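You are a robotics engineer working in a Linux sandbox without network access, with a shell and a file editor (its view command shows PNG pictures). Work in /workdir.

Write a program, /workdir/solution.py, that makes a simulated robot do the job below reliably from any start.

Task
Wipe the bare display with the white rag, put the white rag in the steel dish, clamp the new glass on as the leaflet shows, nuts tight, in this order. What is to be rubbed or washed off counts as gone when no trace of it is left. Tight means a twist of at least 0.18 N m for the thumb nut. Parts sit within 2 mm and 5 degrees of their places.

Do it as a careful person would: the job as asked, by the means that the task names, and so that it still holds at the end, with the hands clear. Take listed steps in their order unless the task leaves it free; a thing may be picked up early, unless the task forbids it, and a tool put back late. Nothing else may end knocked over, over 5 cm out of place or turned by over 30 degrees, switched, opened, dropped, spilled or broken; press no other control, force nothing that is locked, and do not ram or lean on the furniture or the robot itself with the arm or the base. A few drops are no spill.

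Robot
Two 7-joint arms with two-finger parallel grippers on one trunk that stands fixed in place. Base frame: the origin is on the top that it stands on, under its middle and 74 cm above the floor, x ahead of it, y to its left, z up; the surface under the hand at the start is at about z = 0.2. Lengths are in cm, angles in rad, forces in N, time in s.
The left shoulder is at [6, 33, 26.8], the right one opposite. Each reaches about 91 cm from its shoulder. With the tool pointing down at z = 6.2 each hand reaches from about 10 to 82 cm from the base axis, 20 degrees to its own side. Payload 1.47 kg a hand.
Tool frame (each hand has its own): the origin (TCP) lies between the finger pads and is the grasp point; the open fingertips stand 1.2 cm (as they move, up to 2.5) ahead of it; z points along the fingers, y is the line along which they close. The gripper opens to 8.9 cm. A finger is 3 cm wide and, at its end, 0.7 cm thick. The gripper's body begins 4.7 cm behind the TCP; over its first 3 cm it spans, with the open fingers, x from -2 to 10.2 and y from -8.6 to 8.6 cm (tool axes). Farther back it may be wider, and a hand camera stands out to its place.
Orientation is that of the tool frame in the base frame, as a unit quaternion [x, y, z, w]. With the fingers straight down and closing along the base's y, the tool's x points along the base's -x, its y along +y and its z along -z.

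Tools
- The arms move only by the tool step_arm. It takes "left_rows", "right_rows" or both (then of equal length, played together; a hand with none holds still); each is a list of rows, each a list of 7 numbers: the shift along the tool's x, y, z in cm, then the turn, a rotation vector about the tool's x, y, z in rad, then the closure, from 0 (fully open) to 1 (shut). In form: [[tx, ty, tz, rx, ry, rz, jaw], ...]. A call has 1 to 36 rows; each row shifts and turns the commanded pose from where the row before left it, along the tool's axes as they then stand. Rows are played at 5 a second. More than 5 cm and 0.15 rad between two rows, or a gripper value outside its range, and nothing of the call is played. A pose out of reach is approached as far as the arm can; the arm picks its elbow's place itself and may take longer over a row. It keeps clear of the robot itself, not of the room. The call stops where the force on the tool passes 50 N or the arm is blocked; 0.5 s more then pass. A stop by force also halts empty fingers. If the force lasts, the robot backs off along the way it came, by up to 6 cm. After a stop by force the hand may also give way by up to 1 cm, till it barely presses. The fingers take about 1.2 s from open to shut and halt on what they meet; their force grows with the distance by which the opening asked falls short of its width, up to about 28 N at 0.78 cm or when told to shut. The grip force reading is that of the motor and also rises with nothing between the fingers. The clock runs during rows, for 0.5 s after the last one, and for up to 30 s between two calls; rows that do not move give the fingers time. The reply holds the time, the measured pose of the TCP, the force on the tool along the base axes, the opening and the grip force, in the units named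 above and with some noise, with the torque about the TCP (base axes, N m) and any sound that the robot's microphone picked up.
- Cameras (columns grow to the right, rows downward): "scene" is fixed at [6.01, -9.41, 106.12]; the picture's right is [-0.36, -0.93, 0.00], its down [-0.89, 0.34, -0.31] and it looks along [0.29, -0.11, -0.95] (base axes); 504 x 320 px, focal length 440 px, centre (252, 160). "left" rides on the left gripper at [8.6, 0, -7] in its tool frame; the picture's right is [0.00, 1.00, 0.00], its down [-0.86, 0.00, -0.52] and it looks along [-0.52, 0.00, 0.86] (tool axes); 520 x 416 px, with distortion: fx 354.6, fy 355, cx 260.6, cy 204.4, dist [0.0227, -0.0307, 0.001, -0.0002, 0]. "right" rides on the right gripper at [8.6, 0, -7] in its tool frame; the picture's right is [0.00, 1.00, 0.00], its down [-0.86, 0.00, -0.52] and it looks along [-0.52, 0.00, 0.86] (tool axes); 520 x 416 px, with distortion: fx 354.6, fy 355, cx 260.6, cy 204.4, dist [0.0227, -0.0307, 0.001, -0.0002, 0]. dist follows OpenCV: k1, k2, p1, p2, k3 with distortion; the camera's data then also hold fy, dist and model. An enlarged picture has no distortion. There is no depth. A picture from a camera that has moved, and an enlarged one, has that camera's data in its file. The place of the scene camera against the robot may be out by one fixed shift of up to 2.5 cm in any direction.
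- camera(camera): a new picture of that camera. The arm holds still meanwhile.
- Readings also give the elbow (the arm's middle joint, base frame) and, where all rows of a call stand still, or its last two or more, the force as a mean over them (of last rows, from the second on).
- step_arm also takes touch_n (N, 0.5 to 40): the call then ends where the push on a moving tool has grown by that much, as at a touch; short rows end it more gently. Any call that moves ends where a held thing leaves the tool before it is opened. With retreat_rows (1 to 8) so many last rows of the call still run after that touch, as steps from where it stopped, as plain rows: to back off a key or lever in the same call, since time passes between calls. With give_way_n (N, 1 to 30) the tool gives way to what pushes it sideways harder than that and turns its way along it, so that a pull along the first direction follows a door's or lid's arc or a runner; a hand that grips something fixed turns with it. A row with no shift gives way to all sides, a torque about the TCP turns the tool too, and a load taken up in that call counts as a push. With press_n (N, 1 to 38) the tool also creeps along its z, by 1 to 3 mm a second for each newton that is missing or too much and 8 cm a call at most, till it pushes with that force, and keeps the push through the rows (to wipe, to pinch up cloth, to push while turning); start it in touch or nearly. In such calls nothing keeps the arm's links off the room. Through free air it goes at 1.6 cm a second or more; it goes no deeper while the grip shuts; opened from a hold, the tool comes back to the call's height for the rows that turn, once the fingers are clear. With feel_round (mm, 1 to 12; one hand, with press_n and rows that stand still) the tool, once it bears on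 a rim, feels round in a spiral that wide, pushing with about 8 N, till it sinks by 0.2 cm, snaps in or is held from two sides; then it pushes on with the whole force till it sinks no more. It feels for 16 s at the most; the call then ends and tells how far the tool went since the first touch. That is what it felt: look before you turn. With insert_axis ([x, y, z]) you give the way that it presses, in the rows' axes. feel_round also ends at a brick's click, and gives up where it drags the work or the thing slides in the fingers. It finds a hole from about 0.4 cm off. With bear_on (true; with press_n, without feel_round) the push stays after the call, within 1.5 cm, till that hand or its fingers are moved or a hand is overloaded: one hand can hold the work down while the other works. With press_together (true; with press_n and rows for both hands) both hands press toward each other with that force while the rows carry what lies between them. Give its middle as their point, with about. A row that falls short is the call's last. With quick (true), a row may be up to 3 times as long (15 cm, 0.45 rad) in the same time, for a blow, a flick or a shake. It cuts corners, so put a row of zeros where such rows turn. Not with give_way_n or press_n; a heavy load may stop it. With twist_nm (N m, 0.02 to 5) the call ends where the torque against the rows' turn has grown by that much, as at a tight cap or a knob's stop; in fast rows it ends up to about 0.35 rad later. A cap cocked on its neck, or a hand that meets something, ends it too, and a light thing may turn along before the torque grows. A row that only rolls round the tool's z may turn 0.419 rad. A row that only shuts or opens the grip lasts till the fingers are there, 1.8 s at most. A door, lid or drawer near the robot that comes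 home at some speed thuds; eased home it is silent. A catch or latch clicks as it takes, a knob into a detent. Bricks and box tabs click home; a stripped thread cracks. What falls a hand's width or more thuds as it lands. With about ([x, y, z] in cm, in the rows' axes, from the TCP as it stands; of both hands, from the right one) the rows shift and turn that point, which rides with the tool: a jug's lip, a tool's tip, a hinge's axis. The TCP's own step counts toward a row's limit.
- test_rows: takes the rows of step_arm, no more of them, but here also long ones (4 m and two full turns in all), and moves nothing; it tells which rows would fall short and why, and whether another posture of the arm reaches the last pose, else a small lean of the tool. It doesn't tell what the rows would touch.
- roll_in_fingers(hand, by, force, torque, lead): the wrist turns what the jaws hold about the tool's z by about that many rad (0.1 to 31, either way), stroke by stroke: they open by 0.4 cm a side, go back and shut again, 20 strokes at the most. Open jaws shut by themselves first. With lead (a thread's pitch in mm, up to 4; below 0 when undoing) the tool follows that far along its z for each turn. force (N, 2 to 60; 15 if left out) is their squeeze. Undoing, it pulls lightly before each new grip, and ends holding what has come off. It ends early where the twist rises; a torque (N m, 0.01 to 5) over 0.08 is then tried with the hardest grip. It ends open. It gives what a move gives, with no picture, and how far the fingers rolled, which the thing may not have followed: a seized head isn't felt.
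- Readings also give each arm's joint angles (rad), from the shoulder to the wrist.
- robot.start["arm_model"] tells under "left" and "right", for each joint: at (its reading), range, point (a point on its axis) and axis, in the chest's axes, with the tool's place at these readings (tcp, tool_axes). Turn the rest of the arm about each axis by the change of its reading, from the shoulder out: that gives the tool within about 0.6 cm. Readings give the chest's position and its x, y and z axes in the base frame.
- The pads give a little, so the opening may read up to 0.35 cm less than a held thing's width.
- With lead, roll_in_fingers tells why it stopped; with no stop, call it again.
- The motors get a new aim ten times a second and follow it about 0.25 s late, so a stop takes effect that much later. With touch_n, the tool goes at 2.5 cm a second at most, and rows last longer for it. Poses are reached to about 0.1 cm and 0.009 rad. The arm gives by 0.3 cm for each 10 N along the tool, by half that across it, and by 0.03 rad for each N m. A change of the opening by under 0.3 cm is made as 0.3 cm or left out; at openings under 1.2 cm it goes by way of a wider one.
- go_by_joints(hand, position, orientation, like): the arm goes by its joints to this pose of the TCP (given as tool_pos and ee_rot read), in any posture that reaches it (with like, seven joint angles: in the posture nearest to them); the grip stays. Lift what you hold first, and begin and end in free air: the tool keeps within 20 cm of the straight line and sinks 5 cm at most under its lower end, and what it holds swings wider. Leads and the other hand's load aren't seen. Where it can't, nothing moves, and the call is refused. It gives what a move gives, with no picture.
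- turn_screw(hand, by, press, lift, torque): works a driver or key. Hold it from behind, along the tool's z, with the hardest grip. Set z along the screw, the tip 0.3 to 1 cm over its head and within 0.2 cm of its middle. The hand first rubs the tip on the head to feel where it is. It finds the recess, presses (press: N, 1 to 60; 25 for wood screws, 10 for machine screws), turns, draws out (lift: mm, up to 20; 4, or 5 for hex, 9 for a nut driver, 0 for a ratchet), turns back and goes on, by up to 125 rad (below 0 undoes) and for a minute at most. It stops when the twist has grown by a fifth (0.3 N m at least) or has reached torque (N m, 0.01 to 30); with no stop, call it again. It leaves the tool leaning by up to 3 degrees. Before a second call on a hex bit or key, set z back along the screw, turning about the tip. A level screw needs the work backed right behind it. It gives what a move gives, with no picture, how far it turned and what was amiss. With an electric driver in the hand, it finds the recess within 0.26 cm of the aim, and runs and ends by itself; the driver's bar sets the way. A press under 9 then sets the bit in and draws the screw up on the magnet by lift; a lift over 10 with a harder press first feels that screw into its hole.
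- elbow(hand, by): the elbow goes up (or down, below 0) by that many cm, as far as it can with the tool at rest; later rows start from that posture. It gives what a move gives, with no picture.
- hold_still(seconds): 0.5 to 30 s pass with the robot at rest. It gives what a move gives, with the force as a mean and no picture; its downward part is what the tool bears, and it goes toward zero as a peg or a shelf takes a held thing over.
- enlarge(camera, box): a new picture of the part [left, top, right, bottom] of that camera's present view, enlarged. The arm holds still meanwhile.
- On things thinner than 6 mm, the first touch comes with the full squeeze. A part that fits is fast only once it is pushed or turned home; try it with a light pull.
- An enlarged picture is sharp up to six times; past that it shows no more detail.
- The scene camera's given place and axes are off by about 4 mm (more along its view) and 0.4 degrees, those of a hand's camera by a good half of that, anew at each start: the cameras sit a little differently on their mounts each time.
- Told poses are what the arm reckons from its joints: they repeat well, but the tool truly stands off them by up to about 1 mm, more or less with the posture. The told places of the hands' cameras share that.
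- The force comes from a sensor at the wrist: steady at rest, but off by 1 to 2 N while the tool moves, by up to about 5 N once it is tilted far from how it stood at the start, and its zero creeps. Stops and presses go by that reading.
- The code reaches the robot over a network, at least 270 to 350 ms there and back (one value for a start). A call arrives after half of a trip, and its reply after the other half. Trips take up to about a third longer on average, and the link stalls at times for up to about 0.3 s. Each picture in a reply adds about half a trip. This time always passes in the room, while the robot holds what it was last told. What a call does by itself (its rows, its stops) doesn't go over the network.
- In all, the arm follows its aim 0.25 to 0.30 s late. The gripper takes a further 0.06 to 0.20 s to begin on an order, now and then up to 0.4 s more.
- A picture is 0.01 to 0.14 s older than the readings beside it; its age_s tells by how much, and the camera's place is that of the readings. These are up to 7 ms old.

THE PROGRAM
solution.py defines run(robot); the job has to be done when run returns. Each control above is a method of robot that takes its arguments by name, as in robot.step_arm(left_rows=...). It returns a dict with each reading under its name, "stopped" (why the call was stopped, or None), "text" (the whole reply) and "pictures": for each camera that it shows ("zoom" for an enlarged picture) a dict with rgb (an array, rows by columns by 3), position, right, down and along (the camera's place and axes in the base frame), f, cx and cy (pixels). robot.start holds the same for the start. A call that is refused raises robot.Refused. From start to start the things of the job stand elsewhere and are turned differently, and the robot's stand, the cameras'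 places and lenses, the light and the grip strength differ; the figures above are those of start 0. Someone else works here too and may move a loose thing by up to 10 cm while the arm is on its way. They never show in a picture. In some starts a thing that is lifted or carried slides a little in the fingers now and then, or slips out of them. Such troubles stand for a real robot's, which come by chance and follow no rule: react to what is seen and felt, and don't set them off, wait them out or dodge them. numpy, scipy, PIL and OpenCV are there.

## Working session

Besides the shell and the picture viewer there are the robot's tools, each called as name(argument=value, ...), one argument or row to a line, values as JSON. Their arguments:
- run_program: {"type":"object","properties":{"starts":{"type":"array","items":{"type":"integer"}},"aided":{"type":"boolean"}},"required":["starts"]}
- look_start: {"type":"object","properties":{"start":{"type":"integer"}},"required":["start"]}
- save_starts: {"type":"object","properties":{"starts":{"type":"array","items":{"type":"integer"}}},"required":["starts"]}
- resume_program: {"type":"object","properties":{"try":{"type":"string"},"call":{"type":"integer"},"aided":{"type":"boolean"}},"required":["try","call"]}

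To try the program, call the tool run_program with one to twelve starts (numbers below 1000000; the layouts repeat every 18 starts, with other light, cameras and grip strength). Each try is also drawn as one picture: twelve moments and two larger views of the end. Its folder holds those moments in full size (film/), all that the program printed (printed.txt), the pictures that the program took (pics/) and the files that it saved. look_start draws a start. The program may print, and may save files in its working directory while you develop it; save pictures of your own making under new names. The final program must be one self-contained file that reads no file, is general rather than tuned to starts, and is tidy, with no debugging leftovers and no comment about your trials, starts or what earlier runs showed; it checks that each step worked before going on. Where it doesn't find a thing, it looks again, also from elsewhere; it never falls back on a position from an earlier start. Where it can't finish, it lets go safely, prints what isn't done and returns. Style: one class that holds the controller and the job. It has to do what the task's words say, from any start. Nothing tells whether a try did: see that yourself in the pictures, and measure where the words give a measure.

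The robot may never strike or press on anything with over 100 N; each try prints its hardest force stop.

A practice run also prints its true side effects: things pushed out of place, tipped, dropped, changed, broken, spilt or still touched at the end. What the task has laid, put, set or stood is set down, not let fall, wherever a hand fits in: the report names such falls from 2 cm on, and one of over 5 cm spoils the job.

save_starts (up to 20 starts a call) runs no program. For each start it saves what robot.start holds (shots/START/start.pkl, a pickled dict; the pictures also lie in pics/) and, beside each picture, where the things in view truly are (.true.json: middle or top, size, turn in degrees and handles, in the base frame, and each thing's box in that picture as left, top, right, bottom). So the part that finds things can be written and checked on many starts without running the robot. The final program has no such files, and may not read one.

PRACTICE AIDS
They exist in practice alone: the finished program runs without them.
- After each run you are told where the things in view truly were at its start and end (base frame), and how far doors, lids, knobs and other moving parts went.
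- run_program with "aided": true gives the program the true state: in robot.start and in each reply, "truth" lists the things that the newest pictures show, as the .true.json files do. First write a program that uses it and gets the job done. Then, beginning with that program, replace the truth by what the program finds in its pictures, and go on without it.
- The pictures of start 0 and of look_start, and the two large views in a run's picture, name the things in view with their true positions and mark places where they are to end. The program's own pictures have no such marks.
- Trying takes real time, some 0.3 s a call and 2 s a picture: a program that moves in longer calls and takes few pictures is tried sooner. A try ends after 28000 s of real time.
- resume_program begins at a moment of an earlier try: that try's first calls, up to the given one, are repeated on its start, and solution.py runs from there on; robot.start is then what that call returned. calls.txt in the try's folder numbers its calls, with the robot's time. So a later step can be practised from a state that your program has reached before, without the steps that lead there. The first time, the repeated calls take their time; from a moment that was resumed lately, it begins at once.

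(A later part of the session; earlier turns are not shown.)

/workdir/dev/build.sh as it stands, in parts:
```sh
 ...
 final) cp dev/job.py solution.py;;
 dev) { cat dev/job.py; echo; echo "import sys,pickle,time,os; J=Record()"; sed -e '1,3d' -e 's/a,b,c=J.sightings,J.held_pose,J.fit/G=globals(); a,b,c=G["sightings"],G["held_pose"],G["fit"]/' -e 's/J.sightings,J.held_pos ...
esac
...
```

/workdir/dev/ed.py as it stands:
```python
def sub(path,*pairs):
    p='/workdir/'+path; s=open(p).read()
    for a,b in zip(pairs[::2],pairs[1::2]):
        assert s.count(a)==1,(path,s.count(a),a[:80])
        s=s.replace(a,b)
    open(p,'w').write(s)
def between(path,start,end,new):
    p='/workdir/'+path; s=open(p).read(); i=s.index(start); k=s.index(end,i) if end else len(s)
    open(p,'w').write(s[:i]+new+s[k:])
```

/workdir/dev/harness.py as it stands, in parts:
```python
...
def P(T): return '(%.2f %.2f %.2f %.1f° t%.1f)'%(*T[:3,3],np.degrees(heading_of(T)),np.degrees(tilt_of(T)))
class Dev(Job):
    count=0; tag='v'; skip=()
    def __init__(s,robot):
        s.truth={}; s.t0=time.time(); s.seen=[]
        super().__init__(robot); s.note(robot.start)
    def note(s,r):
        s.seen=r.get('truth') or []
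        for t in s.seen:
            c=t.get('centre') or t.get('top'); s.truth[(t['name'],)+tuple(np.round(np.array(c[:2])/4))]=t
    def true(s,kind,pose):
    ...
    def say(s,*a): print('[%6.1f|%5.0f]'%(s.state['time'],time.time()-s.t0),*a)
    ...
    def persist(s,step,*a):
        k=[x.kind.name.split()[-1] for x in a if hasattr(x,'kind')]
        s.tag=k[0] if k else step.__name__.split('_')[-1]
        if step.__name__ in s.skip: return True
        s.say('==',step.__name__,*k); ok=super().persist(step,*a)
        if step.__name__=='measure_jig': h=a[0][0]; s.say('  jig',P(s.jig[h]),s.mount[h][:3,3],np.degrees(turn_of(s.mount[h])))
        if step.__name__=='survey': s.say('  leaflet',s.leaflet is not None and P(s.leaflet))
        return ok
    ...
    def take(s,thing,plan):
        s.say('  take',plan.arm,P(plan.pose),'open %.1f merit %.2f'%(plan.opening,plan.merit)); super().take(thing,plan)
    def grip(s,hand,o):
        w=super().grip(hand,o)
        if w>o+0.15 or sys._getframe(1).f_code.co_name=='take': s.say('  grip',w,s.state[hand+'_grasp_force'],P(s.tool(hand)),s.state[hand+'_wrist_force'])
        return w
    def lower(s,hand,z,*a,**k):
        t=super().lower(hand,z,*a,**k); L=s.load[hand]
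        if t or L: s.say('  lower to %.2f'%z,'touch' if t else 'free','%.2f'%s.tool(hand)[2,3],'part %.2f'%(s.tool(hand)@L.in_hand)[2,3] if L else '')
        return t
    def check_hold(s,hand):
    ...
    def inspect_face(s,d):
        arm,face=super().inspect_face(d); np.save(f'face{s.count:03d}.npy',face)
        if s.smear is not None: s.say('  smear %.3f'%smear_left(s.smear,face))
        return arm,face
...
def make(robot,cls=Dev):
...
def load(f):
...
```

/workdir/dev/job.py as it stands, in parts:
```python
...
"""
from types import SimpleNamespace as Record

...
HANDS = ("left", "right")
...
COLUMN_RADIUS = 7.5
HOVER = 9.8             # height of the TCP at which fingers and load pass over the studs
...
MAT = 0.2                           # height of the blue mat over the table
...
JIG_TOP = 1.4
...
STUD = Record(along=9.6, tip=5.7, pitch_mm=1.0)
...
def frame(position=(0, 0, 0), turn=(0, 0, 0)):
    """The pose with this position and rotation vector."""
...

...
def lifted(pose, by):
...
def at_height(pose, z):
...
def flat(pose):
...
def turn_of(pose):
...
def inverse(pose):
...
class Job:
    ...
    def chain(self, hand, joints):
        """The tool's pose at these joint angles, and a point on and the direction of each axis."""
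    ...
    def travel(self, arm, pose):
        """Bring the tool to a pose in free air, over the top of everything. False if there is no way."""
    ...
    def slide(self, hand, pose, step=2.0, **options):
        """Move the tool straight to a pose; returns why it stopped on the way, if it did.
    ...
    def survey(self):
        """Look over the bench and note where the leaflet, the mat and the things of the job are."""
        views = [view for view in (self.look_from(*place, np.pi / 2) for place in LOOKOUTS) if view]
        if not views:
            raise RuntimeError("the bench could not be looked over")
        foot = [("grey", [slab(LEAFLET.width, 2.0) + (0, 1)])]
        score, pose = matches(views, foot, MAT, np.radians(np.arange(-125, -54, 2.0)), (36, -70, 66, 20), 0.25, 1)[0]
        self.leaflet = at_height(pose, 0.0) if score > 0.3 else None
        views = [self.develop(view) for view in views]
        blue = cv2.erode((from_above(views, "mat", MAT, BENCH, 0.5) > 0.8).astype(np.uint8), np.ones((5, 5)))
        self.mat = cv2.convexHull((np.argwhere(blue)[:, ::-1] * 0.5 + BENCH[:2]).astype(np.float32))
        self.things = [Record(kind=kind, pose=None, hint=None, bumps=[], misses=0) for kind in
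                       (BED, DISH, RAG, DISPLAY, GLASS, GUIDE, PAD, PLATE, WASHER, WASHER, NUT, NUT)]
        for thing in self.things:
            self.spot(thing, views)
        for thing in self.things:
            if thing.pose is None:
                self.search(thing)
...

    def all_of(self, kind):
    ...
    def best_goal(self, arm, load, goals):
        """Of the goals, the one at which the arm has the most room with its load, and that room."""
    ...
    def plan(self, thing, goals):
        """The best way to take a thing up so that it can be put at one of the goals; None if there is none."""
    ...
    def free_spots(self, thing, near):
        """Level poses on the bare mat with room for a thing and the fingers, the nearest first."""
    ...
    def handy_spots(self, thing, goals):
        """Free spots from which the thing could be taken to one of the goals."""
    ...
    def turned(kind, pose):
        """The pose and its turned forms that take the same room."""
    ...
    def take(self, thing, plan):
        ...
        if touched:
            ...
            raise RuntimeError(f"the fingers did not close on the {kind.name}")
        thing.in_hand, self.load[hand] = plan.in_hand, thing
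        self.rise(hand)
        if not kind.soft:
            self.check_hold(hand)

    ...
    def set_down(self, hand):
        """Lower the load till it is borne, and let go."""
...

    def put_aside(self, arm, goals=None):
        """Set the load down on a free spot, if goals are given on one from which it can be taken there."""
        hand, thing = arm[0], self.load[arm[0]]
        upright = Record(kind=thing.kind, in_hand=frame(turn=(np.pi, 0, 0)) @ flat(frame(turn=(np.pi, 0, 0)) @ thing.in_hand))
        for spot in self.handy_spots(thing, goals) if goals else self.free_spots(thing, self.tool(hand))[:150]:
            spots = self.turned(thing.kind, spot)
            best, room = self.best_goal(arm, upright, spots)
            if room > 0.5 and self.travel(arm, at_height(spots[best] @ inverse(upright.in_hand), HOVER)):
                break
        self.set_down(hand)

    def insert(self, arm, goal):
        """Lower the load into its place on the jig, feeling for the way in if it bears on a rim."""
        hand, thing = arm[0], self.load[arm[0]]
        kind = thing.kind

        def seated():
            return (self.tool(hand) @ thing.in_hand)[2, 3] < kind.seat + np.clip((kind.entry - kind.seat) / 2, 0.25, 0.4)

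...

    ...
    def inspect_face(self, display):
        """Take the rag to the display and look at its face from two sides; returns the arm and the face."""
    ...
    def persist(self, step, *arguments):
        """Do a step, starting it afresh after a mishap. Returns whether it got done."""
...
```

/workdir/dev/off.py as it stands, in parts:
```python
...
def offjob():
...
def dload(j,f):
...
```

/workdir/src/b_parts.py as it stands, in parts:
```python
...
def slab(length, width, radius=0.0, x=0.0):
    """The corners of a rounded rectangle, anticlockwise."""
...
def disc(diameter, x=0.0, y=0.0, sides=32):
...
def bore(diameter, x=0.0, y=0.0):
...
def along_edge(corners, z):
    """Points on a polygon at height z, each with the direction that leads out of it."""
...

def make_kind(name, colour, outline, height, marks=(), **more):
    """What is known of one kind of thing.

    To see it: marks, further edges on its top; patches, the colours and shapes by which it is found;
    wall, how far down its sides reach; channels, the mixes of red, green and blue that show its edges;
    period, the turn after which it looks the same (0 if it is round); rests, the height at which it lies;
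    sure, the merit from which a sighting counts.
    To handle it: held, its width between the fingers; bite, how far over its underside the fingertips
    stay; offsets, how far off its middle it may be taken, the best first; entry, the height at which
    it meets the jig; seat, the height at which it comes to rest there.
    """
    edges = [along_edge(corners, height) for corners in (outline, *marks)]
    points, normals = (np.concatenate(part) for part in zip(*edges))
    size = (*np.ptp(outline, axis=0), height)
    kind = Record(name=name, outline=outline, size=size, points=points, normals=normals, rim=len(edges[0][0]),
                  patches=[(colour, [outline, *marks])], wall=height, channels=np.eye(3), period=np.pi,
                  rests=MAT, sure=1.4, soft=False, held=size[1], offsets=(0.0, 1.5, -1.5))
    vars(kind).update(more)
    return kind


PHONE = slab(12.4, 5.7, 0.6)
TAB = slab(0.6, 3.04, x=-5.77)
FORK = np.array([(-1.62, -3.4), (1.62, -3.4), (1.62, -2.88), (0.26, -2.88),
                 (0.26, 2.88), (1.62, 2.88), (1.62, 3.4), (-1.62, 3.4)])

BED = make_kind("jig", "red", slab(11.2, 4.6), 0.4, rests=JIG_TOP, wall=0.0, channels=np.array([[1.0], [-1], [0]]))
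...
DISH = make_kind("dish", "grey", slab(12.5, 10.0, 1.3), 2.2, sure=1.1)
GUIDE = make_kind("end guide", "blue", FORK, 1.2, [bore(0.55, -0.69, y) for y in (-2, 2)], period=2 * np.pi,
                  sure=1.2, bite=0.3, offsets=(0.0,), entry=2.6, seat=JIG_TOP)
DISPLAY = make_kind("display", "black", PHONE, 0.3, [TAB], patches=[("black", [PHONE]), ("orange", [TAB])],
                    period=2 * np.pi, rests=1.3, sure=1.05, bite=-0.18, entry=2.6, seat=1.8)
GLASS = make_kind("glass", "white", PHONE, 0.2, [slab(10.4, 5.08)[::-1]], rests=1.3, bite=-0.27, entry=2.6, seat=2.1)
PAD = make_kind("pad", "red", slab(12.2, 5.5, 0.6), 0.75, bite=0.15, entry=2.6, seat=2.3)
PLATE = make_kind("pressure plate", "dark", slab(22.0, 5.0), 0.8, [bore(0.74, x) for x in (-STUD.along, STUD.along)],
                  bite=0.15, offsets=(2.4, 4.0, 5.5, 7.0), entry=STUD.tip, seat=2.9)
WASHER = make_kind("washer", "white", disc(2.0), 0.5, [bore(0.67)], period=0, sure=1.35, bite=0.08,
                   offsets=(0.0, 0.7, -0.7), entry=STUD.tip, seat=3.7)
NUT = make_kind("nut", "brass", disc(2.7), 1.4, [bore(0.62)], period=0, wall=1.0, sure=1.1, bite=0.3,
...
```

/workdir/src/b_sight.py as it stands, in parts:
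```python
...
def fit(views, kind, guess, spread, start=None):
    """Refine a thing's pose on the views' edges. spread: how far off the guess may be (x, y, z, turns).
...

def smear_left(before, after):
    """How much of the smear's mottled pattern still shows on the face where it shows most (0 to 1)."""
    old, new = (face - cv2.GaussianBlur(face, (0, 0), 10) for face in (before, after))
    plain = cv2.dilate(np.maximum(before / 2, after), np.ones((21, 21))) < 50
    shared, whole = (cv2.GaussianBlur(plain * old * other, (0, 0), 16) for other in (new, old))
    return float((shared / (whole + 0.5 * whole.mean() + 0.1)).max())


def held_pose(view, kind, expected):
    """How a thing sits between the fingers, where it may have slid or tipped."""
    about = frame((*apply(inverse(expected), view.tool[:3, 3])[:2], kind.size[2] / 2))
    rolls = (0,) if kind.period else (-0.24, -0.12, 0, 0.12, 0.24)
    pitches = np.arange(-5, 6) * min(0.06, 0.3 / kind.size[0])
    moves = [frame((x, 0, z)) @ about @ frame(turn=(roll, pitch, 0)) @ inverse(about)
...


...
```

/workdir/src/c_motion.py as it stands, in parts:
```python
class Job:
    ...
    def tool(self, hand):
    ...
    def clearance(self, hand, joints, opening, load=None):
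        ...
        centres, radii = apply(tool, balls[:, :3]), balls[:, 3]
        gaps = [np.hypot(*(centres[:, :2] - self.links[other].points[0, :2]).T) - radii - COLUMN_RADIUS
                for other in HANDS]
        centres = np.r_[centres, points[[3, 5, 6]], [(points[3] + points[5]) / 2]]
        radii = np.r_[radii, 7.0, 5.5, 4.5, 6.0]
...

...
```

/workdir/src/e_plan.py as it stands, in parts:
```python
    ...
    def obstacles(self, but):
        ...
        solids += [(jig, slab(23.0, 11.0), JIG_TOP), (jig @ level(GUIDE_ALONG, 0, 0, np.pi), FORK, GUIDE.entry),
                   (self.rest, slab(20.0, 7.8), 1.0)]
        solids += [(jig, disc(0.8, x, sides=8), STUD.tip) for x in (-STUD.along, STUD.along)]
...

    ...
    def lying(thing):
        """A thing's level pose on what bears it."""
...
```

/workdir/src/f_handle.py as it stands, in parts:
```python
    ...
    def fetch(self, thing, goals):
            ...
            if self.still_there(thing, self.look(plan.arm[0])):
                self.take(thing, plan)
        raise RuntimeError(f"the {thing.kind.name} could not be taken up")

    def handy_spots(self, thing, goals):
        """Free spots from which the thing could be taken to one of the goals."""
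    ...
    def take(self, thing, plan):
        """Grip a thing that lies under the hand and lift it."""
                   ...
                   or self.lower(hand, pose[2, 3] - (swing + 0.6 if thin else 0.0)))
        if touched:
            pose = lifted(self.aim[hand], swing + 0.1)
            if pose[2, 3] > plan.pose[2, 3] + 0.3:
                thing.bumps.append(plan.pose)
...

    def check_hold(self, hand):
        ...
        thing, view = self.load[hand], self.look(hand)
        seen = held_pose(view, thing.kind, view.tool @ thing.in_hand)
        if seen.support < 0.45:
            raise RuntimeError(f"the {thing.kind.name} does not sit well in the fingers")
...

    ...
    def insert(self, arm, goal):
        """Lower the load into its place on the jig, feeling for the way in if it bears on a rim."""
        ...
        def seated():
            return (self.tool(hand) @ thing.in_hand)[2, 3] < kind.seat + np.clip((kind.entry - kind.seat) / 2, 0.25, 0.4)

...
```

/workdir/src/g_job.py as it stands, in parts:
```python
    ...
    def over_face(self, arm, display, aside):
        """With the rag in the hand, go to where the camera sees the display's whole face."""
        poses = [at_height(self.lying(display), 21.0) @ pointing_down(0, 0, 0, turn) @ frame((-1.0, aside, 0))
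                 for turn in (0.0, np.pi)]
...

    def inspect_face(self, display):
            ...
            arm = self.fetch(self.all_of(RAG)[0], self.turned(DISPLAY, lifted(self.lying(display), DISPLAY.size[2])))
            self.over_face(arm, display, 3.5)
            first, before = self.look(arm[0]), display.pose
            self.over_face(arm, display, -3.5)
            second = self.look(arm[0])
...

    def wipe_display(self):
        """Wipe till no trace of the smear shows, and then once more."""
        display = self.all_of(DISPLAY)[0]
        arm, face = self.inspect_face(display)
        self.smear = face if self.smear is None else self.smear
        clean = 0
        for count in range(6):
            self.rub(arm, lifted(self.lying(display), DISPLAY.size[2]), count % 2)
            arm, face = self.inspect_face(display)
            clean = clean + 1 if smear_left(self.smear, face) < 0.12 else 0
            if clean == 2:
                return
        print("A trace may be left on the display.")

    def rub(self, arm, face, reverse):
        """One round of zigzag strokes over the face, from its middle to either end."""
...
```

View /workdir/dev/m.png

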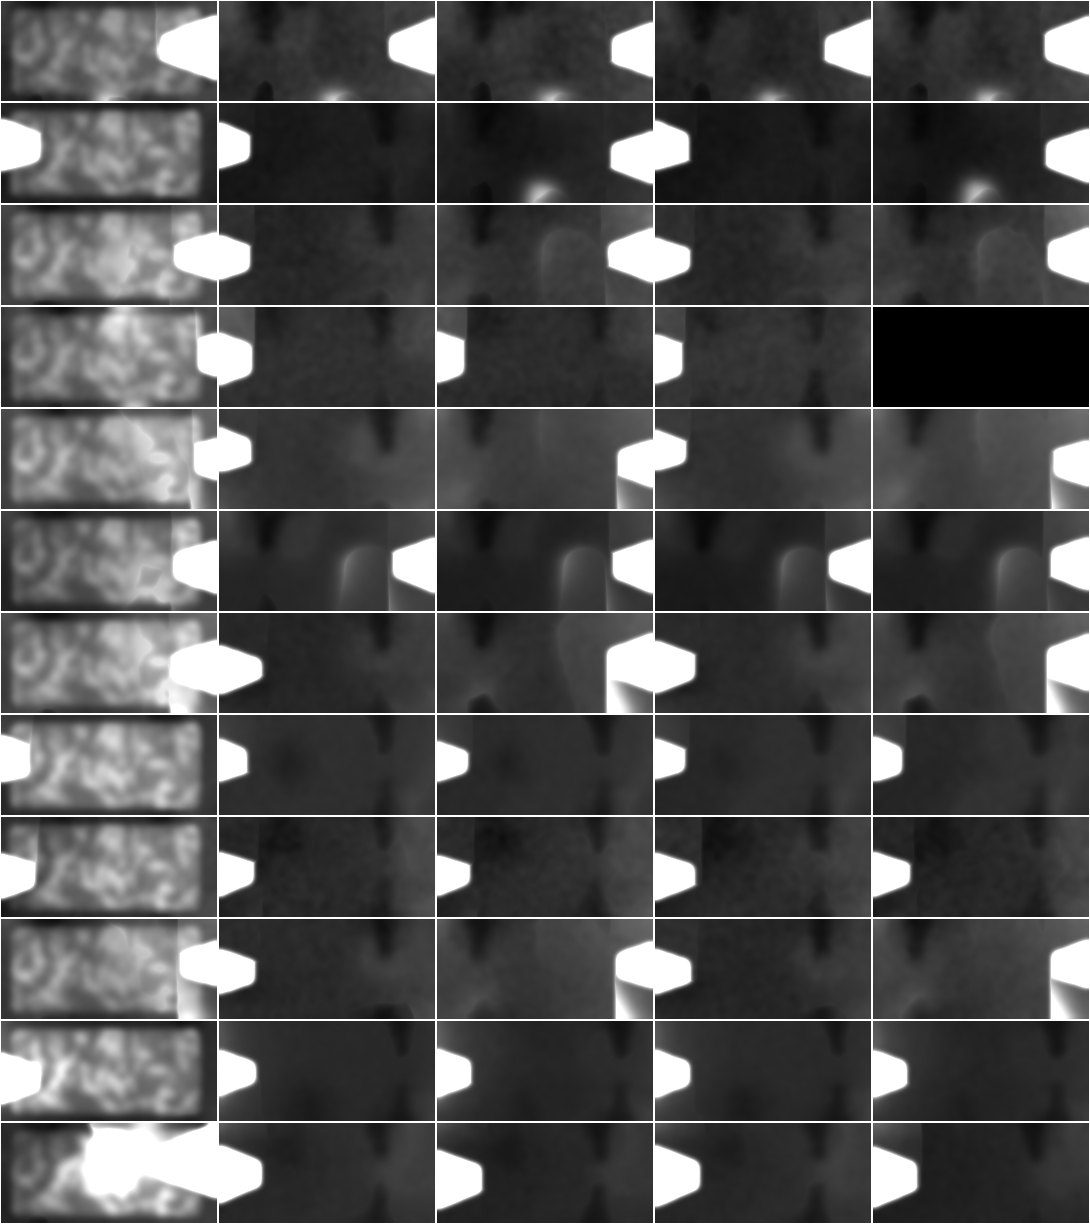

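```bash
cd /workdir/dev && cat > w5.py <<'E'
from off import *
def smear_left2(before, after, win=18, pw=2):
    plain = cv2.erode(((before < 90) & (after < 45)).astype(np.float32), np.ones((13, 13)))
    def blur(v,s): return cv2.GaussianBlur(plain*v,(0,0),s)
    old,new=(f-blur(f,8)/(blur(1,8)+1e-6) for f in (before,after))
    shared,whole,fresh=blur(old*new,win),blur(old*old,win),blur(new*new,win)
    floor=0.3*whole.mean()+0.05
    share=np.maximum(shared,0)/(whole+floor)
    return float((share*(shared**2/((whole+floor)*(fresh+0.02)))**(pw/2)).max())
rng=np.random.default_rng(0)
R=[[np.load(f) for f in sorted(glob.glob(r+'/face*.npy'))] for r in sorted(glob.glob('/workdir/runs/022_*'))]
for win,pw in((12,2),(18,2),(18,1),(25,2),(18,4)):
    clean=np.array([smear_left2(F[0],f,win,pw) for F in R for f in F[1:]]); out=[]
    for size,al in((1.0,1),(2,.5),(2,1),(4,.3)):
        d=[]
        for F in R[:-1]:
            for f in F[1:3]:
                m=np.zeros_like(f); x,y=rng.integers(70,140),rng.integers(25,75); h=int(size*10); m[max(y-h,0):y+h,x-h:x+h]=al; m=cv2.GaussianBlur(m,(0,0),3)
                d.append(smear_left2(F[0],f+m*(F[0]-f),win,pw))
        out.append(np.percentile(d,[10,50]).round(2))
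    print(win,pw,'clean',np.percentile(clean,[50,90,100]).round(3),'synthetic',out,'dirty',min(smear_left2(F[0],F[0],win,pw) for F in R))
v=load(sorted(glob.glob('/workdir/runs/022_start108/v*inspect_face.pkl'))[0]); print([t for t in v.truth if 'display' in t['name']])
E
python3 w5.py
```

```text
12 2 clean [0.03 0.21 0.3 ] synthetic [array([0.02, 0.04]), array([0.03, 0.1 ]), array([0.03, 0.16]), array([0.18, 0.21])] dirty 0.7932901382446289
18 2 clean [0.01 0.11 0.15] synthetic [array([0.01, 0.02]), array([0.  , 0.03]), array([0.02, 0.05]), array([0.15, 0.18])] dirty 0.748918354511261
18 1 clean [0.03 0.18 0.21] synthetic [array([0.02, 0.03]), array([0.03, 0.09]), array([0.03, 0.12]), array([0.18, 0.22])] dirty 0.8052898049354553
25 2 clean [0.01 0.04 0.07] synthetic [array([0.  , 0.01]), array([0.  , 0.01]), array([0.  , 0.01]), array([0.1 , 0.14])] dirty 0.7090369462966919
18 4 clean [0.   0.04 0.08] synthetic [array([0., 0.]), array([0.  , 0.01]), array([0.  , 0.01]), array([0.07, 0.12])] dirty 0.647737443447113
[{'name': 'bare display', 'centre': [25.2, -6.4, 1.5], 'size': [12.4, 5.7, 0.3], 'yaw': -3.0, 'tilt': 0, 'foot_top_z': [1.3, 1.6]}]
```

```bash
cd /workdir/dev && cat > w6.py <<'E'
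from off import *
R=[[np.load(f) for f in sorted(glob.glob(r+'/face*.npy'))] for r in sorted(glob.glob('/workdir/runs/022_*'))]
def left(before,after):
    seen=cv2.erode((after<100).astype(np.uint8),np.ones((15,15)))>0
    clean=np.percentile(after[seen],30); c=np.median(before[before<100])-clean
    return (np.percentile(after[seen],99.5)-clean)/max(c,4),clean,c
for F in R:
    m=F[0]; out=[]
    for f in F[1:5]:
        m=np.minimum(m,f); out.append('%.2f(%.0f %.0f)'%left(F[0],m))
    print('%.2f'%left(F[0],F[0])[0],out)
E
python3 w6.py
```

```text
4.49 ['1.60(11 14)', '1.55(11 15)', '1.29(9 17)', '1.29(9 17)']
3.58 ['0.23(6 20)', '0.19(6 21)', '0.19(6 21)', '0.20(5 21)']
4.28 ['1.38(10 21)', '0.37(10 21)', '0.37(9 22)', '0.37(9 22)']
5.15 ['1.20(11 20)', '1.13(11 20)', '1.13(11 20)']
4.47 ['1.32(13 21)', '0.49(13 21)', '0.49(12 21)', '0.49(12 21)']
5.51 ['1.04(10 15)', '0.90(8 17)', '0.80(7 18)', '0.79(7 18)']
5.72 ['1.28(9 24)', '0.34(9 24)', '0.34(9 24)', '0.34(9 24)']
3.64 ['0.21(11 22)', '0.22(10 23)', '0.23(10 23)', '0.24(10 24)']
3.49 ['0.46(10 20)', '0.46(9 20)', '0.45(9 21)', '0.46(9 21)']
5.46 ['1.41(10 21)', '0.36(10 21)', '0.35(9 22)', '0.35(9 22)']
4.57 ['0.51(10 21)', '0.52(9 22)', '0.52(9 22)', '0.52(9 22)']
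5.65 ['0.93(10 21)', '0.94(9 22)', '0.94(9 22)', '0.94(8 23)']
```

```bash
cd /workdir/dev && cat > w7.py <<'E'
from off import *
def smear_left2(before, after, win, hp):
    plain = cv2.erode(((before < 90) & (after < 45)).astype(np.float32), np.ones((17, 17)))
    def blur(v,s): return cv2.GaussianBlur(plain*v,(0,0),s)
    old,new=(f-blur(f,hp)/(blur(1,hp)+1e-6) for f in (before,after))
    shared,whole,fresh=blur(old*new,win),blur(old*old,win),blur(new*new,win)
    whole+=0.3*whole.mean()+0.01
    return float((np.maximum(shared,0)**3/whole**2/(fresh+0.01)).max())
rng=np.random.default_rng(0)
R=[[np.load(f) for f in sorted(glob.glob(r+'/face*.npy'))] for r in sorted(glob.glob('/workdir/runs/022_*'))]
for win,hp in((12,4),(18,4),(25,4),(12,8),(18,8),(25,8)):
    A=[np.min(F[1:3],0) for F in R]
    clean=np.array([smear_left2(F[0],f,win,hp) for F,f in zip(R,A)]); out=[]
    for size,al in((1.0,1),(2,.5),(2,1),(4,.3)):
        d=[]
        for F,f in zip(R[:-1],A):
            for _ in range(3):
                m=np.zeros_like(f); x,y=rng.integers(70,140),rng.integers(25,75); h=int(size*10); m[max(y-h,0):y+h,x-h:x+h]=al; m=cv2.GaussianBlur(m,(0,0),3)
                d.append(smear_left2(F[0],f+m*(F[0]-f),win,hp))
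        out.append(np.percentile(d,[10,50]).round(2))
    print(win,hp,'clean',np.sort(clean)[-4:].round(3),'synthetic',*out,'dirty %.2f'%min(smear_left2(F[0],F[0],win,hp) for F in R))
E
python3 w7.py
```

```text
12 4 clean [0.02 0.03 0.03 0.24] synthetic [0.01 0.03] [0.03 0.08] [0.08 0.22] [0.15 0.2 ] dirty 0.79
18 4 clean [0.01 0.01 0.02 0.1 ] synthetic [0.   0.01] [0.01 0.02] [0.01 0.03] [0.12 0.16] dirty 0.75
25 4 clean [0.   0.   0.01 0.04] synthetic [0. 0.] [0.   0.01] [0.   0.01] [0.08 0.11] dirty 0.71
12 8 clean [0.03 0.04 0.04 0.26] synthetic [0.02 0.04] [0.03 0.09] [0.03 0.1 ] [0.19 0.22] dirty 0.80
18 8 clean [0.02 0.02 0.02 0.1 ] synthetic [0.01 0.01] [0.01 0.04] [0.01 0.03] [0.14 0.19] dirty 0.76
25 8 clean [0.01 0.01 0.02 0.03] synthetic [0.   0.01] [0.   0.01] [0.   0.01] [0.11 0.14] dirty 0.72
```

```bash
cd /workdir && python3 - <<'E'
import sys; sys.path.insert(0,'dev')
from ed import *
between('src/b_parts.py','def make_kind',None,'''def make_kind(name, colour, outline, height, marks=(), **more):
    """What is known of one kind of thing.

    To see it: marks, further edges on its top; patches, the colours and shapes by which it is found;
    wall, how far down its sides reach; channels, the mixes of red, green and blue that show its edges;
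    period, the turn after which it looks the same (0 if it is round); rests, the height at which it lies;
    sure, the merit from which a sighting counts; squeezed, its other shape in the fingers.
    To handle it: held, its width between the fingers; bite, how far over its underside the fingertips
    stay; offsets, how far off its middle it may be taken, the best first; entry, the height at which
    it meets the jig; home, the height under which it has gone in; seat, the height at which it ends.
    """
    edges = [along_edge(corners, height) for corners in (outline, *marks)]
    points, normals = (np.concatenate(part) for part in zip(*edges))
    size = (*np.ptp(outline, axis=0), height)
    kind = Record(name=name, outline=outline, size=size, points=points, normals=normals, rim=len(edges[0][0]),
                  patches=[(colour, [outline, *marks])], wall=height, channels=np.eye(3), period=np.pi, rests=MAT,
                  sure=1.4, squeezed=None, soft=False, held=size[1], offsets=(0.0, 1.5, -1.5))
    vars(kind).update(more)
    return kind


PHONE = slab(12.4, 5.7, 0.6)
TAB = slab(0.6, 3.04, x=-5.77)
FORK = np.array([(-1.62, -3.4), (1.62, -3.4), (1.62, -2.88), (0.26, -2.88),
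                 (0.26, 2.88), (1.62, 2.88), (1.62, 3.4), (-1.62, 3.4)])

BED = make_kind("jig", "red", slab(11.2, 4.6), 0.4, rests=JIG_TOP, wall=0.0, channels=np.array([[1.0], [-1], [0]]))
RAG = make_kind("rag", "cloth", disc(5.4), 2.2, period=0, soft=True, sure=1.6, held=0.95, bite=0.6, offsets=(0.0,))
SPREAD_RAG = make_kind("rag", "cloth", slab(8.0, 6.4), 1.0, soft=True, sure=1.6, held=0.95, bite=0.15, offsets=(0.0,))
DISH = make_kind("dish", "grey", slab(12.5, 10.0, 1.3), 2.2, sure=1.1)
GUIDE = make_kind("end guide", "blue", FORK, 1.2, [bore(0.55, -0.69, y) for y in (-2, 2)], period=2 * np.pi,
                  sure=1.2, bite=0.3, offsets=(0.0,), entry=2.6, home=1.8, seat=JIG_TOP)
DISPLAY = make_kind("display", "black", PHONE, 0.3, [TAB], patches=[("black", [PHONE]), ("orange", [TAB])],
                    period=2 * np.pi, rests=1.3, sure=1.05, bite=-0.18, entry=2.6, home=2.25, seat=1.8)
GLASS = make_kind("glass", "white", PHONE, 0.2, [slab(10.4, 5.08)[::-1]], rests=1.3, bite=-0.27,
                  entry=2.6, home=2.47, seat=2.1)
PAD = make_kind("pad", "red", slab(12.2, 5.5, 0.6), 0.75, bite=0.15, entry=2.6, home=2.44, seat=2.27,
                squeezed=make_kind("pad", "red", slab(12.2, 5.35, 0.6), 0.75))
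PLATE = make_kind("pressure plate", "dark", slab(22.0, 5.0), 0.8, [bore(0.74, x) for x in (-STUD.along, STUD.along)],
                  bite=0.15, offsets=(2.4, -2.4, 4.0, -4.0, 5.5, -5.5, 7.0, -7.0), entry=STUD.tip, home=3.3, seat=2.9)
WASHER = make_kind("washer", "white", disc(2.0), 0.5, [bore(0.67)], period=0, sure=1.35, bite=0.08,
                   offsets=(0.0, 0.7, -0.7), entry=STUD.tip, home=4.1, seat=3.7)
NUT = make_kind("nut", "brass", disc(2.67), 1.4, [bore(0.68)], period=0, wall=1.0, sure=1.1, held=2.7, bite=0.3,
                offsets=(0.0, 0.7, -0.7), entry=STUD.tip, home=5.2, seat=4.8)
''')
between('src/b_sight.py','def smear_left','def held_pose','''def smear_left(before, after):
    """How much of the smear's mottled pattern still shows on the face where it shows most (0 to 1)."""
    plain = cv2.erode(((before < 90) & (after < 45)).astype(np.float32), np.ones((17, 17)))

    def mean(values, reach):
        return cv2.GaussianBlur(plain * values, (0, 0), reach)

    old, new = (face - mean(face, 4) / (mean(1, 4) + 1e-6) for face in (before, after))
    shared, whole, fresh = mean(old * new, 12), mean(old * old, 12), mean(new * new, 12)
    return float((np.maximum(shared, 0) ** 3 / (whole + 0.3 * whole.mean() + 0.01) ** 2 / (fresh + 0.01)).max())


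''')
sub('src/c_motion.py','''        gaps = [np.hypot(*(centres[:, :2] - self.links[other].points[0, :2]).T) - radii - COLUMN_RADIUS
                for other in HANDS]
''','''        column = COLUMN_RADIUS + np.interp(tool[2, 3], (2.0, 5.4), (1.9, 0.0))
        gaps = [np.hypot(*(centres[:, :2] - self.links[other].points[0, :2]).T) - radii - column for other in HANDS]
''')
sub('src/e_plan.py','(self.rest, slab(20.0, 7.8), 1.0)]','(self.rest, slab(20.0, 7.8), 0.7)]')
sub('src/f_handle.py','''                self.take(thing, plan)
''','''                self.take(thing, plan)
            else:
                thing.bumps, thing.misses = [], 0
''','''        if touched:
            pose = lifted(self.aim[hand], swing + 0.1)
''','''        if touched or self.tool(hand)[2, 3] > pose[2, 3] + 0.3:
            pose = lifted(self.aim[hand], swing + 0.1)
''','''        seen = held_pose(view, thing.kind, view.tool @ thing.in_hand)
''','''        seen = held_pose(view, thing.kind.squeezed or thing.kind, view.tool @ thing.in_hand)
''','''[2, 3] < kind.seat + np.clip((kind.entry - kind.seat) / 2, 0.25, 0.4)''','''[2, 3] < kind.home''')
sub('src/g_job.py','frame((-1.0, aside, 0))','frame((-2.2, aside, 0))','display, 3.5)','display, 5.5)','display, -3.5)','display, -5.5)')
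between('src/g_job.py','    def wipe_display','    def rub','''    def wipe_display(self):
        """Wipe three times, and on while a trace of the smear shows."""
        display = self.all_of(DISPLAY)[0]
        arm, face = self.inspect_face(display)
        self.smear = face if self.smear is None else self.smear
        faces = []
        for count in range(6):
            self.rub(arm, lifted(self.lying(display), DISPLAY.size[2]), count % 2)
            arm, face = self.inspect_face(display)
            faces.append(face)
            if len(faces) >= 3 and smear_left(self.smear, np.min(faces, 0)) < 0.1:
                return
        print("A trace may be left on the display.")

''')
sub('dev/harness.py',"if s.smear is not None: s.say('  smear %.3f'%smear_left(s.smear,face))","""if s.smear is not None: s.faces=getattr(s,'faces',[])+[face]; s.say('  smear %.3f %.3f'%(smear_left(s.smear,face),smear_left(s.smear,np.min(s.faces,0))))""")
E
sh dev/build.sh && cd dev && cat p1.py && cat > h1.py <<'E'
from off import *
j=offjob()
v=dload(j,'/workdir/runs/022_start122/v064_nut_check_hold.pkl'); e=v.tool@v.load[1]
s=held_pose(v,NUT,e); print(P(s.pose),s.support, turn_of(inverse(e)@s.pose))
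for r in(-.3,-.15,0,.15,.3):
  for p in(-.3,-.15,0,.15,.3):
    st=e@frame((0,0,.7))@frame(turn=(r,p,0))@frame((0,0,-.7)); s=fit([v],NUT,e,(0.5,.15,.15,.1,.1,.02),st)
    if s.support>.7: print(r,p,P(inverse(e)@s.pose),turn_of(inverse(e)@s.pose),s.support)
E
python3 h1.py
```

```text
from off import *
for r in RUNS:
    j=offjob(); F=sorted(glob.glob(r+'/v*survey.pkl')); V=[dload(j,f) for f in F]; t0=time.time()
    it=iter(V); j.look_from=lambda *a:next(it,None)
    def nosearch(t): print('   SEARCH',t.kind.name); t.pose=truths(V[-1],t.kind)[0]
    j.search=nosearch
    j.survey()
    L=[t for t in V[-1].truth if t['name']=='leaflet'][0]; T=level(*L['centre'][:2],0,np.radians(L['yaw']))@frame((0,-9.65,0))
    print(r[-12:],'leaflet',j.leaflet is not None and P(inverse(T)@j.leaflet),' '.join('%s %.2f'%(t.kind.name[:4],min(apart(t.pose,x) for x in truths(V[-1],t.kind))) for t in j.things),'%.0fs'%(time.time()-t0))
    jig=at_height(truths(V[-1],BED)[0],0); j.jig={'left':jig,'right':jig}
    j.state['right_joint angles']=j.posture('right','folded',pointing_down(*PARKING[ARMS[0]],0)).tolist()
    t0=time.time(); out=[]
    any_way=np.pi/4*np.array([0,4,2,6,1,3,5,7])
    todo=[(j.all_of(RAG)[0],j.turned(DISPLAY,lifted(j.lying(j.all_of(DISPLAY)[0]),.3)))]
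    for k,al,tu in ((GUIDE,-GUIDE_ALONG,[0]),(DISPLAY,0,[np.pi]),(GLASS,0,[0,np.pi]),(PAD,0,[0,np.pi]),(PLATE,0,[0,np.pi]),(WASHER,0,any_way),(NUT,0,any_way)):
        ts=sorted(j.all_of(k),key=lambda t:t.pose[1,3])
        for i,t in enumerate(ts): todo.append((t,[jig@level((-9.6,9.6)[i] if len(ts)>1 else al,0,k.seat,a) for a in tu]))
    for t,goals in todo:
        p=j.plan(t,goals); rel=''
        if p is None:
            try: p=j.plan_relay(t,goals); rel='RELAY '
            except RuntimeError: out.append(t.kind.name+' NONE'); continue
        out.append('%s%s %s%s o%.1f w%.1f g%.1f'%(rel,t.kind.name[:4],p.arm[0][0],p.arm[1][0],-p.in_hand[0,3],p.opening-t.kind.size[1],j.finger_room(j.obstacles(t),p.pose,p.opening,t.kind.held)))
        t.pose=goals[0] if t.kind is not RAG else j.all_of(DISH)[0].pose
    print('    ',' | '.join(out),'%.0fs'%(time.time()-t0))
(23.13 -24.55 6.17 90.0° t1.9) 0.625 [ 0.02  0.03 -0.  ]
```

```bash
cd /workdir/dev && timeout 570 python3 p1.py 2>&1 | grep -v leaflet | cut -c1-300
```

```text
     rag rf o-0.0 w1.4 g1.3 | end  rf o0.0 w1.4 g2.0 | disp lu o-0.0 w1.4 g2.0 | glas lu o0.0 w1.4 g2.0 | pad rf o-0.0 w1.4 g2.0 | pres rf o2.4 w1.4 g2.0 | wash rf o-0.0 w1.4 g2.0 | wash rf o-0.0 w1.4 g2.0 | nut lu o-0.0 w1.4 g1.1 | nut lu o-0.0 w1.4 g2.0 6s
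     rag rf o-0.0 w1.4 g1.0 | end  rf o-0.0 w1.4 g2.0 | disp lu o0.0 w1.4 g2.0 | glas rf o0.0 w1.4 g2.0 | pad rf o-0.0 w1.4 g2.0 | pres rf o-7.0 w1.4 g2.0 | wash rf o-0.0 w1.4 g2.0 | wash rf o-0.0 w1.4 g2.0 | nut rf o-0.0 w1.4 g0.8 | nut rf o-0.0 w1.4 g2.0 8s
     rag rf o-0.0 w1.4 g1.0 | end  rf o0.0 w1.4 g2.0 | disp lu o0.0 w1.4 g2.0 | glas lu o-0.0 w1.4 g2.0 | pad rf o-0.0 w1.4 g2.0 | pres rf o2.4 w1.4 g2.0 | wash rf o-0.0 w1.4 g2.0 | wash rf o-0.0 w1.4 g2.0 | nut lu o-0.0 w1.4 g2.0 | nut rf o-0.0 w1.4 g2.0 8s
     rag rf o-0.0 w1.4 g1.0 | end  rf o0.0 w1.4 g2.0 | disp lu o0.0 w1.4 g2.0 | glas lu o-0.0 w1.4 g2.0 | pad rf o-0.0 w1.4 g2.0 | pres rf o-2.4 w1.4 g2.0 | wash rf o-0.0 w1.4 g2.0 | wash rf o-0.0 w1.4 g2.0 | nut rf o-0.0 w1.4 g1.3 | nut lu o-0.0 w1.4 g2.0 7s
     rag lu o-0.0 w1.4 g0.9 | end  rf o0.0 w1.4 g2.0 | disp lu o0.0 w1.4 g0.8 | glas lu o0.0 w1.4 g2.0 | pad rf o-0.0 w1.4 g2.0 | pres rf o2.4 w1.4 g2.0 | wash rf o-0.0 w1.4 g2.0 | wash lu o-0.0 w1.4 g2.0 | nut lu o-0.0 w1.4 g0.9 | nut rf o-0.0 w1.4 g1.2 8s
   SEARCH nut
     rag lu o-0.0 w1.4 g1.2 | end  rf o-0.0 w1.4 g2.0 | disp lu o0.0 w1.4 g2.0 | glas lu o0.0 w1.4 g2.0 | pad rf o-0.0 w1.4 g2.0 | pres rf o-2.4 w1.4 g2.0 | wash rf o-0.0 w1.4 g2.0 | wash lu o-0.7 w1.4 g0.7 | nut lu o-0.0 w1.4 g1.1 | nut lu o-0.0 w1.4 g2.0 6s
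     rag rf o-0.0 w1.4 g1.2 | end  rf o0.0 w1.4 g2.0 | disp lu o0.0 w1.4 g2.0 | glas lu o-0.0 w1.4 g2.0 | pad rf o-0.0 w1.4 g2.0 | pres rf o2.4 w1.4 g2.0 | wash rf o-0.0 w1.4 g2.0 | wash rf o-0.0 w1.4 g2.0 | nut lu o-0.0 w1.4 g2.0 | nut lu o-0.0 w1.4 g2.0 7s
     rag rf o-0.0 w1.4 g1.2 | end  rf o-0.0 w1.4 g2.0 | disp lu o-0.0 w1.4 g2.0 | glas rf o-0.0 w1.4 g2.0 | pad rf o-0.0 w1.4 g2.0 | pres rf o2.4 w1.4 g2.0 | wash rf o-0.0 w1.4 g2.0 | wash rf o-0.0 w1.4 g2.0 | nut rf o0.7 w1.4 g0.6 | nut lu o-0.0 w1.4 g2.0 8s
     rag rf o-0.0 w1.4 g0.9 | end  rf o-0.0 w1.4 g2.0 | disp lu o0.0 w1.4 g2.0 | glas lu o0.0 w1.4 g2.0 | pad rf o-0.0 w1.4 g2.0 | pres rf o2.4 w1.4 g2.0 | wash rf o-0.0 w1.4 g2.0 | wash rf o-0.0 w1.4 g2.0 | nut lu o-0.0 w1.4 g0.8 | nut lu o-0.0 w1.4 g1.1 7s
     rag rf o-0.0 w1.4 g1.4 | end  rf o-0.0 w1.4 g2.0 | disp lu o-0.0 w1.4 g1.8 | glas lu o-0.0 w1.4 g2.0 | pad rf o-0.0 w1.4 g2.0 | pres rf o2.4 w1.4 g2.0 | wash rf o-0.0 w1.4 g2.0 | wash lu o-0.0 w1.4 g2.0 | nut rf o-0.0 w1.4 g2.0 | nut lu o-0.0 w1.4 g2.0 8s
     rag rf o-0.0 w1.4 g1.1 | end  rf o-0.0 w1.4 g2.0 | disp lu o-0.0 w1.4 g2.0 | glas lu o0.0 w1.4 g2.0 | pad rf o-0.0 w1.4 g2.0 | pres rf o2.4 w1.4 g2.0 | wash rf o-0.0 w1.4 g2.0 | wash rf o-0.0 w1.4 g2.0 | nut lu o-0.0 w1.4 g2.0 | nut lu o-0.0 w1.4 g2.0 6s
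     rag rf o-0.0 w1.4 g0.8 | end  rf o-0.0 w1.4 g2.0 | disp lu o-0.0 w1.4 g2.0 | glas lu o-0.0 w1.4 g2.0 | pad rf o0.0 w1.4 g2.0 | pres rf o2.4 w1.4 g2.0 | wash rf o-0.0 w1.4 g2.0 | wash rf o-0.0 w1.4 g2.0 | nut lu o-0.0 w1.4 g1.1 | nut rf o-0.0 w1.4 g2.0 7s
```

```bash
cd /workdir && python3 - <<'E'
import sys; sys.path.insert(0,'dev')
from ed import *
sub('src/d_vision.py','hint=None, bumps=[], misses=0) for kind in','hint=None, origin=None, bumps=[], misses=0) for kind in')
sub('src/f_handle.py','''        thing.in_hand, self.load[hand] = plan.in_hand, thing
''','''        thing.in_hand, self.load[hand] = plan.in_hand, thing
        thing.origin = base if thing.origin is None else thing.origin
''')
between('src/f_handle.py','    def put_aside','    def insert','''    def put_aside(self, arm, goals=None):
        """Set the load back onto the rest that it came from, or down on a free spot.

        If goals are given, it goes to a spot from which it can be taken to one of them.
        """
        hand, thing = arm[0], self.load[arm[0]]
        flip = frame(turn=(np.pi, 0, 0))
        upright = Record(kind=thing.kind, in_hand=flip @ flat(flip @ thing.in_hand))
        spots = self.handy_spots(thing, goals) if goals else self.free_spots(thing, self.tool(hand))[:150]
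        for spot in chain([thing.origin] if thing.kind.rests > MAT and not goals else [], spots):
            poses = self.turned(thing.kind, spot)
            best, room = self.best_goal(arm, upright, poses)
            if room > 0.5 and self.travel(arm, at_height(poses[best] @ inverse(upright.in_hand), HOVER)):
                break
        self.set_down(hand)

''')
sub('src/f_handle.py','for spot in chain(','for spot in itertools.chain(')
sub('src/a_head.py','from types import','import itertools\nfrom types import')
sub('dev/harness.py','''        s.say('==',step.__name__,*k); ok=super().persist(step,*a)
''','''        s.nstep=getattr(s,'nstep',-1)+1
        if s.nstep<s.first: return True
        pickle.dump({n:getattr(s,n) for n in('things','jig','mount','cast','leaflet','mat','rest','smear','aim','opening','links','chest','state')}|{'state':{n:v for n,v in s.state.items() if n not in('pictures','text','truth')}},open(f'state{s.nstep:02d}.st','wb'))
        s.say('==',step.__name__,*k,'#%d'%s.nstep); ok=super().persist(step,*a)
''',"count=0; tag='v'; skip=()","count=0; tag='v'; skip=(); first=0; drops={}",
'''super().take(thing,plan)
''','''super().take(thing,plan)
        if s.rng.random()<s.drops.get(thing.kind.name.split()[-1],0) and not getattr(thing,'dropped',0):
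            thing.dropped=1; h=plan.arm[0]; share=s.rng.choice([0,0,.3,.6,1.0]); p=s.tool(h).copy(); j=s.jig[h]
            p[:2,3]+=share*((j[:2,3]+s.rng.normal(0,2,2) if not thing.kind.soft else s.all_of(DISPLAY)[0].pose[:2,3])-p[:2,3])
            if share: s.travel(plan.arm,p)
            else: s.slide(h,lifted(s.aim[h],-s.rng.uniform(0,5)))
            s.say('  DROP',share,P(s.tool(h)))
            getattr(s.robot,'step_arm')(**{h+'_rows':[[0,0,0,0,0,0,max(0,1-(thing.kind.size[1]*(not thing.kind.soft)+1.5+2*thing.kind.soft)/8.89)]]}); s.robot.hold_still(seconds=0.6); s.slide(h,s.aim[h])
''',"s.truth={}; s.t0","s.rng=np.random.default_rng(int(sum(np.asarray(p['rgb']).sum() for p in robot.start.get('pictures',{}).values()))); s.truth={}; s.t0")
E
cat > dev/build.sh <<'E'
# build.sh [final | dev ["steps to skip"] ["{drops}"] | resume STATEFILE ["skip"] ["{drops}"]]
cd /workdir; cat src/*.py > dev/job.py
base() { cat dev/job.py; echo; echo "import sys,pickle,time,os; J=Record()"; sed -e '1,3d' -e 's/a,b,c=J.sightings,J.held_pose,J.fit/G=globals(); a,b,c=G["sightings"],G["held_pose"],G["fit"]/' -e 's/J.sightings,J.held_pose,J.fit=sightings,held_pose,fit/G.update(sightings=sightings,held_pose=held_pose,fit=fit)/' dev/harness.py; }
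case "$1" in
 final) cp dev/job.py solution.py;;
 dev) { base; echo "def run(robot):"; echo "    j=make(robot); j.skip=\"$2\".split(); j.drops=dict($3)"; echo "    j.run()"; } > solution.py;;
 resume) { base; python3 dev/resume.py "$2" "$3" "$4"; } > solution.py;;
esac
python3 -c "import ast;ast.parse(open('/workdir/solution.py').read())"
E
cat > dev/resume.py <<'E'
import sys,pickle,base64,zlib,os,re
f=sys.argv[1]; d=pickle.load(open(f,'rb')); t=d['state']['time']
call=[l.split()[0] for l in open(os.path.dirname(f)+'/calls.txt') if re.match(r'\d+ ',l) and abs(float(l.split()[1])-t)<0.5][-1]
print('resume call',call,'time',t,file=sys.stderr)
print(f'''
def run(robot):
    import base64,zlib
    d=pickle.loads(zlib.decompress(base64.b64decode({base64.b64encode(zlib.compress(open(f,'rb').read()))!r})))
    class R:
        start=dict(d['state'])
        def __getattr__(s,n): return getattr(robot,n)
    j=make(R()); vars(j).update(d); j.first={int(f[-5:-3])}; j.skip={sys.argv[2].split()!r}; j.drops=dict({sys.argv[3]})
    kinds={{k.name:k for k in (BED,RAG,DISH,GUIDE,DISPLAY,GLASS,PAD,PLATE,WASHER,NUT)}}
    for t in j.things: t.kind=kinds[t.kind.name]
    j.run()
''')
E
python3 - <<'E'
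import sys; sys.path.insert(0,'/workdir/dev')
from ed import *
sub('dev/harness.py','''        if step.__name__ in s.skip: return True
        s.nstep=getattr(s,'nstep',-1)+1
        if s.nstep<s.first: return True
''','''        s.nstep=getattr(s,'nstep',-1)+1
        if s.nstep<s.first or step.__name__ in s.skip: return True
''')
E
sh dev/build.sh dev
```

```text
(no output)
```

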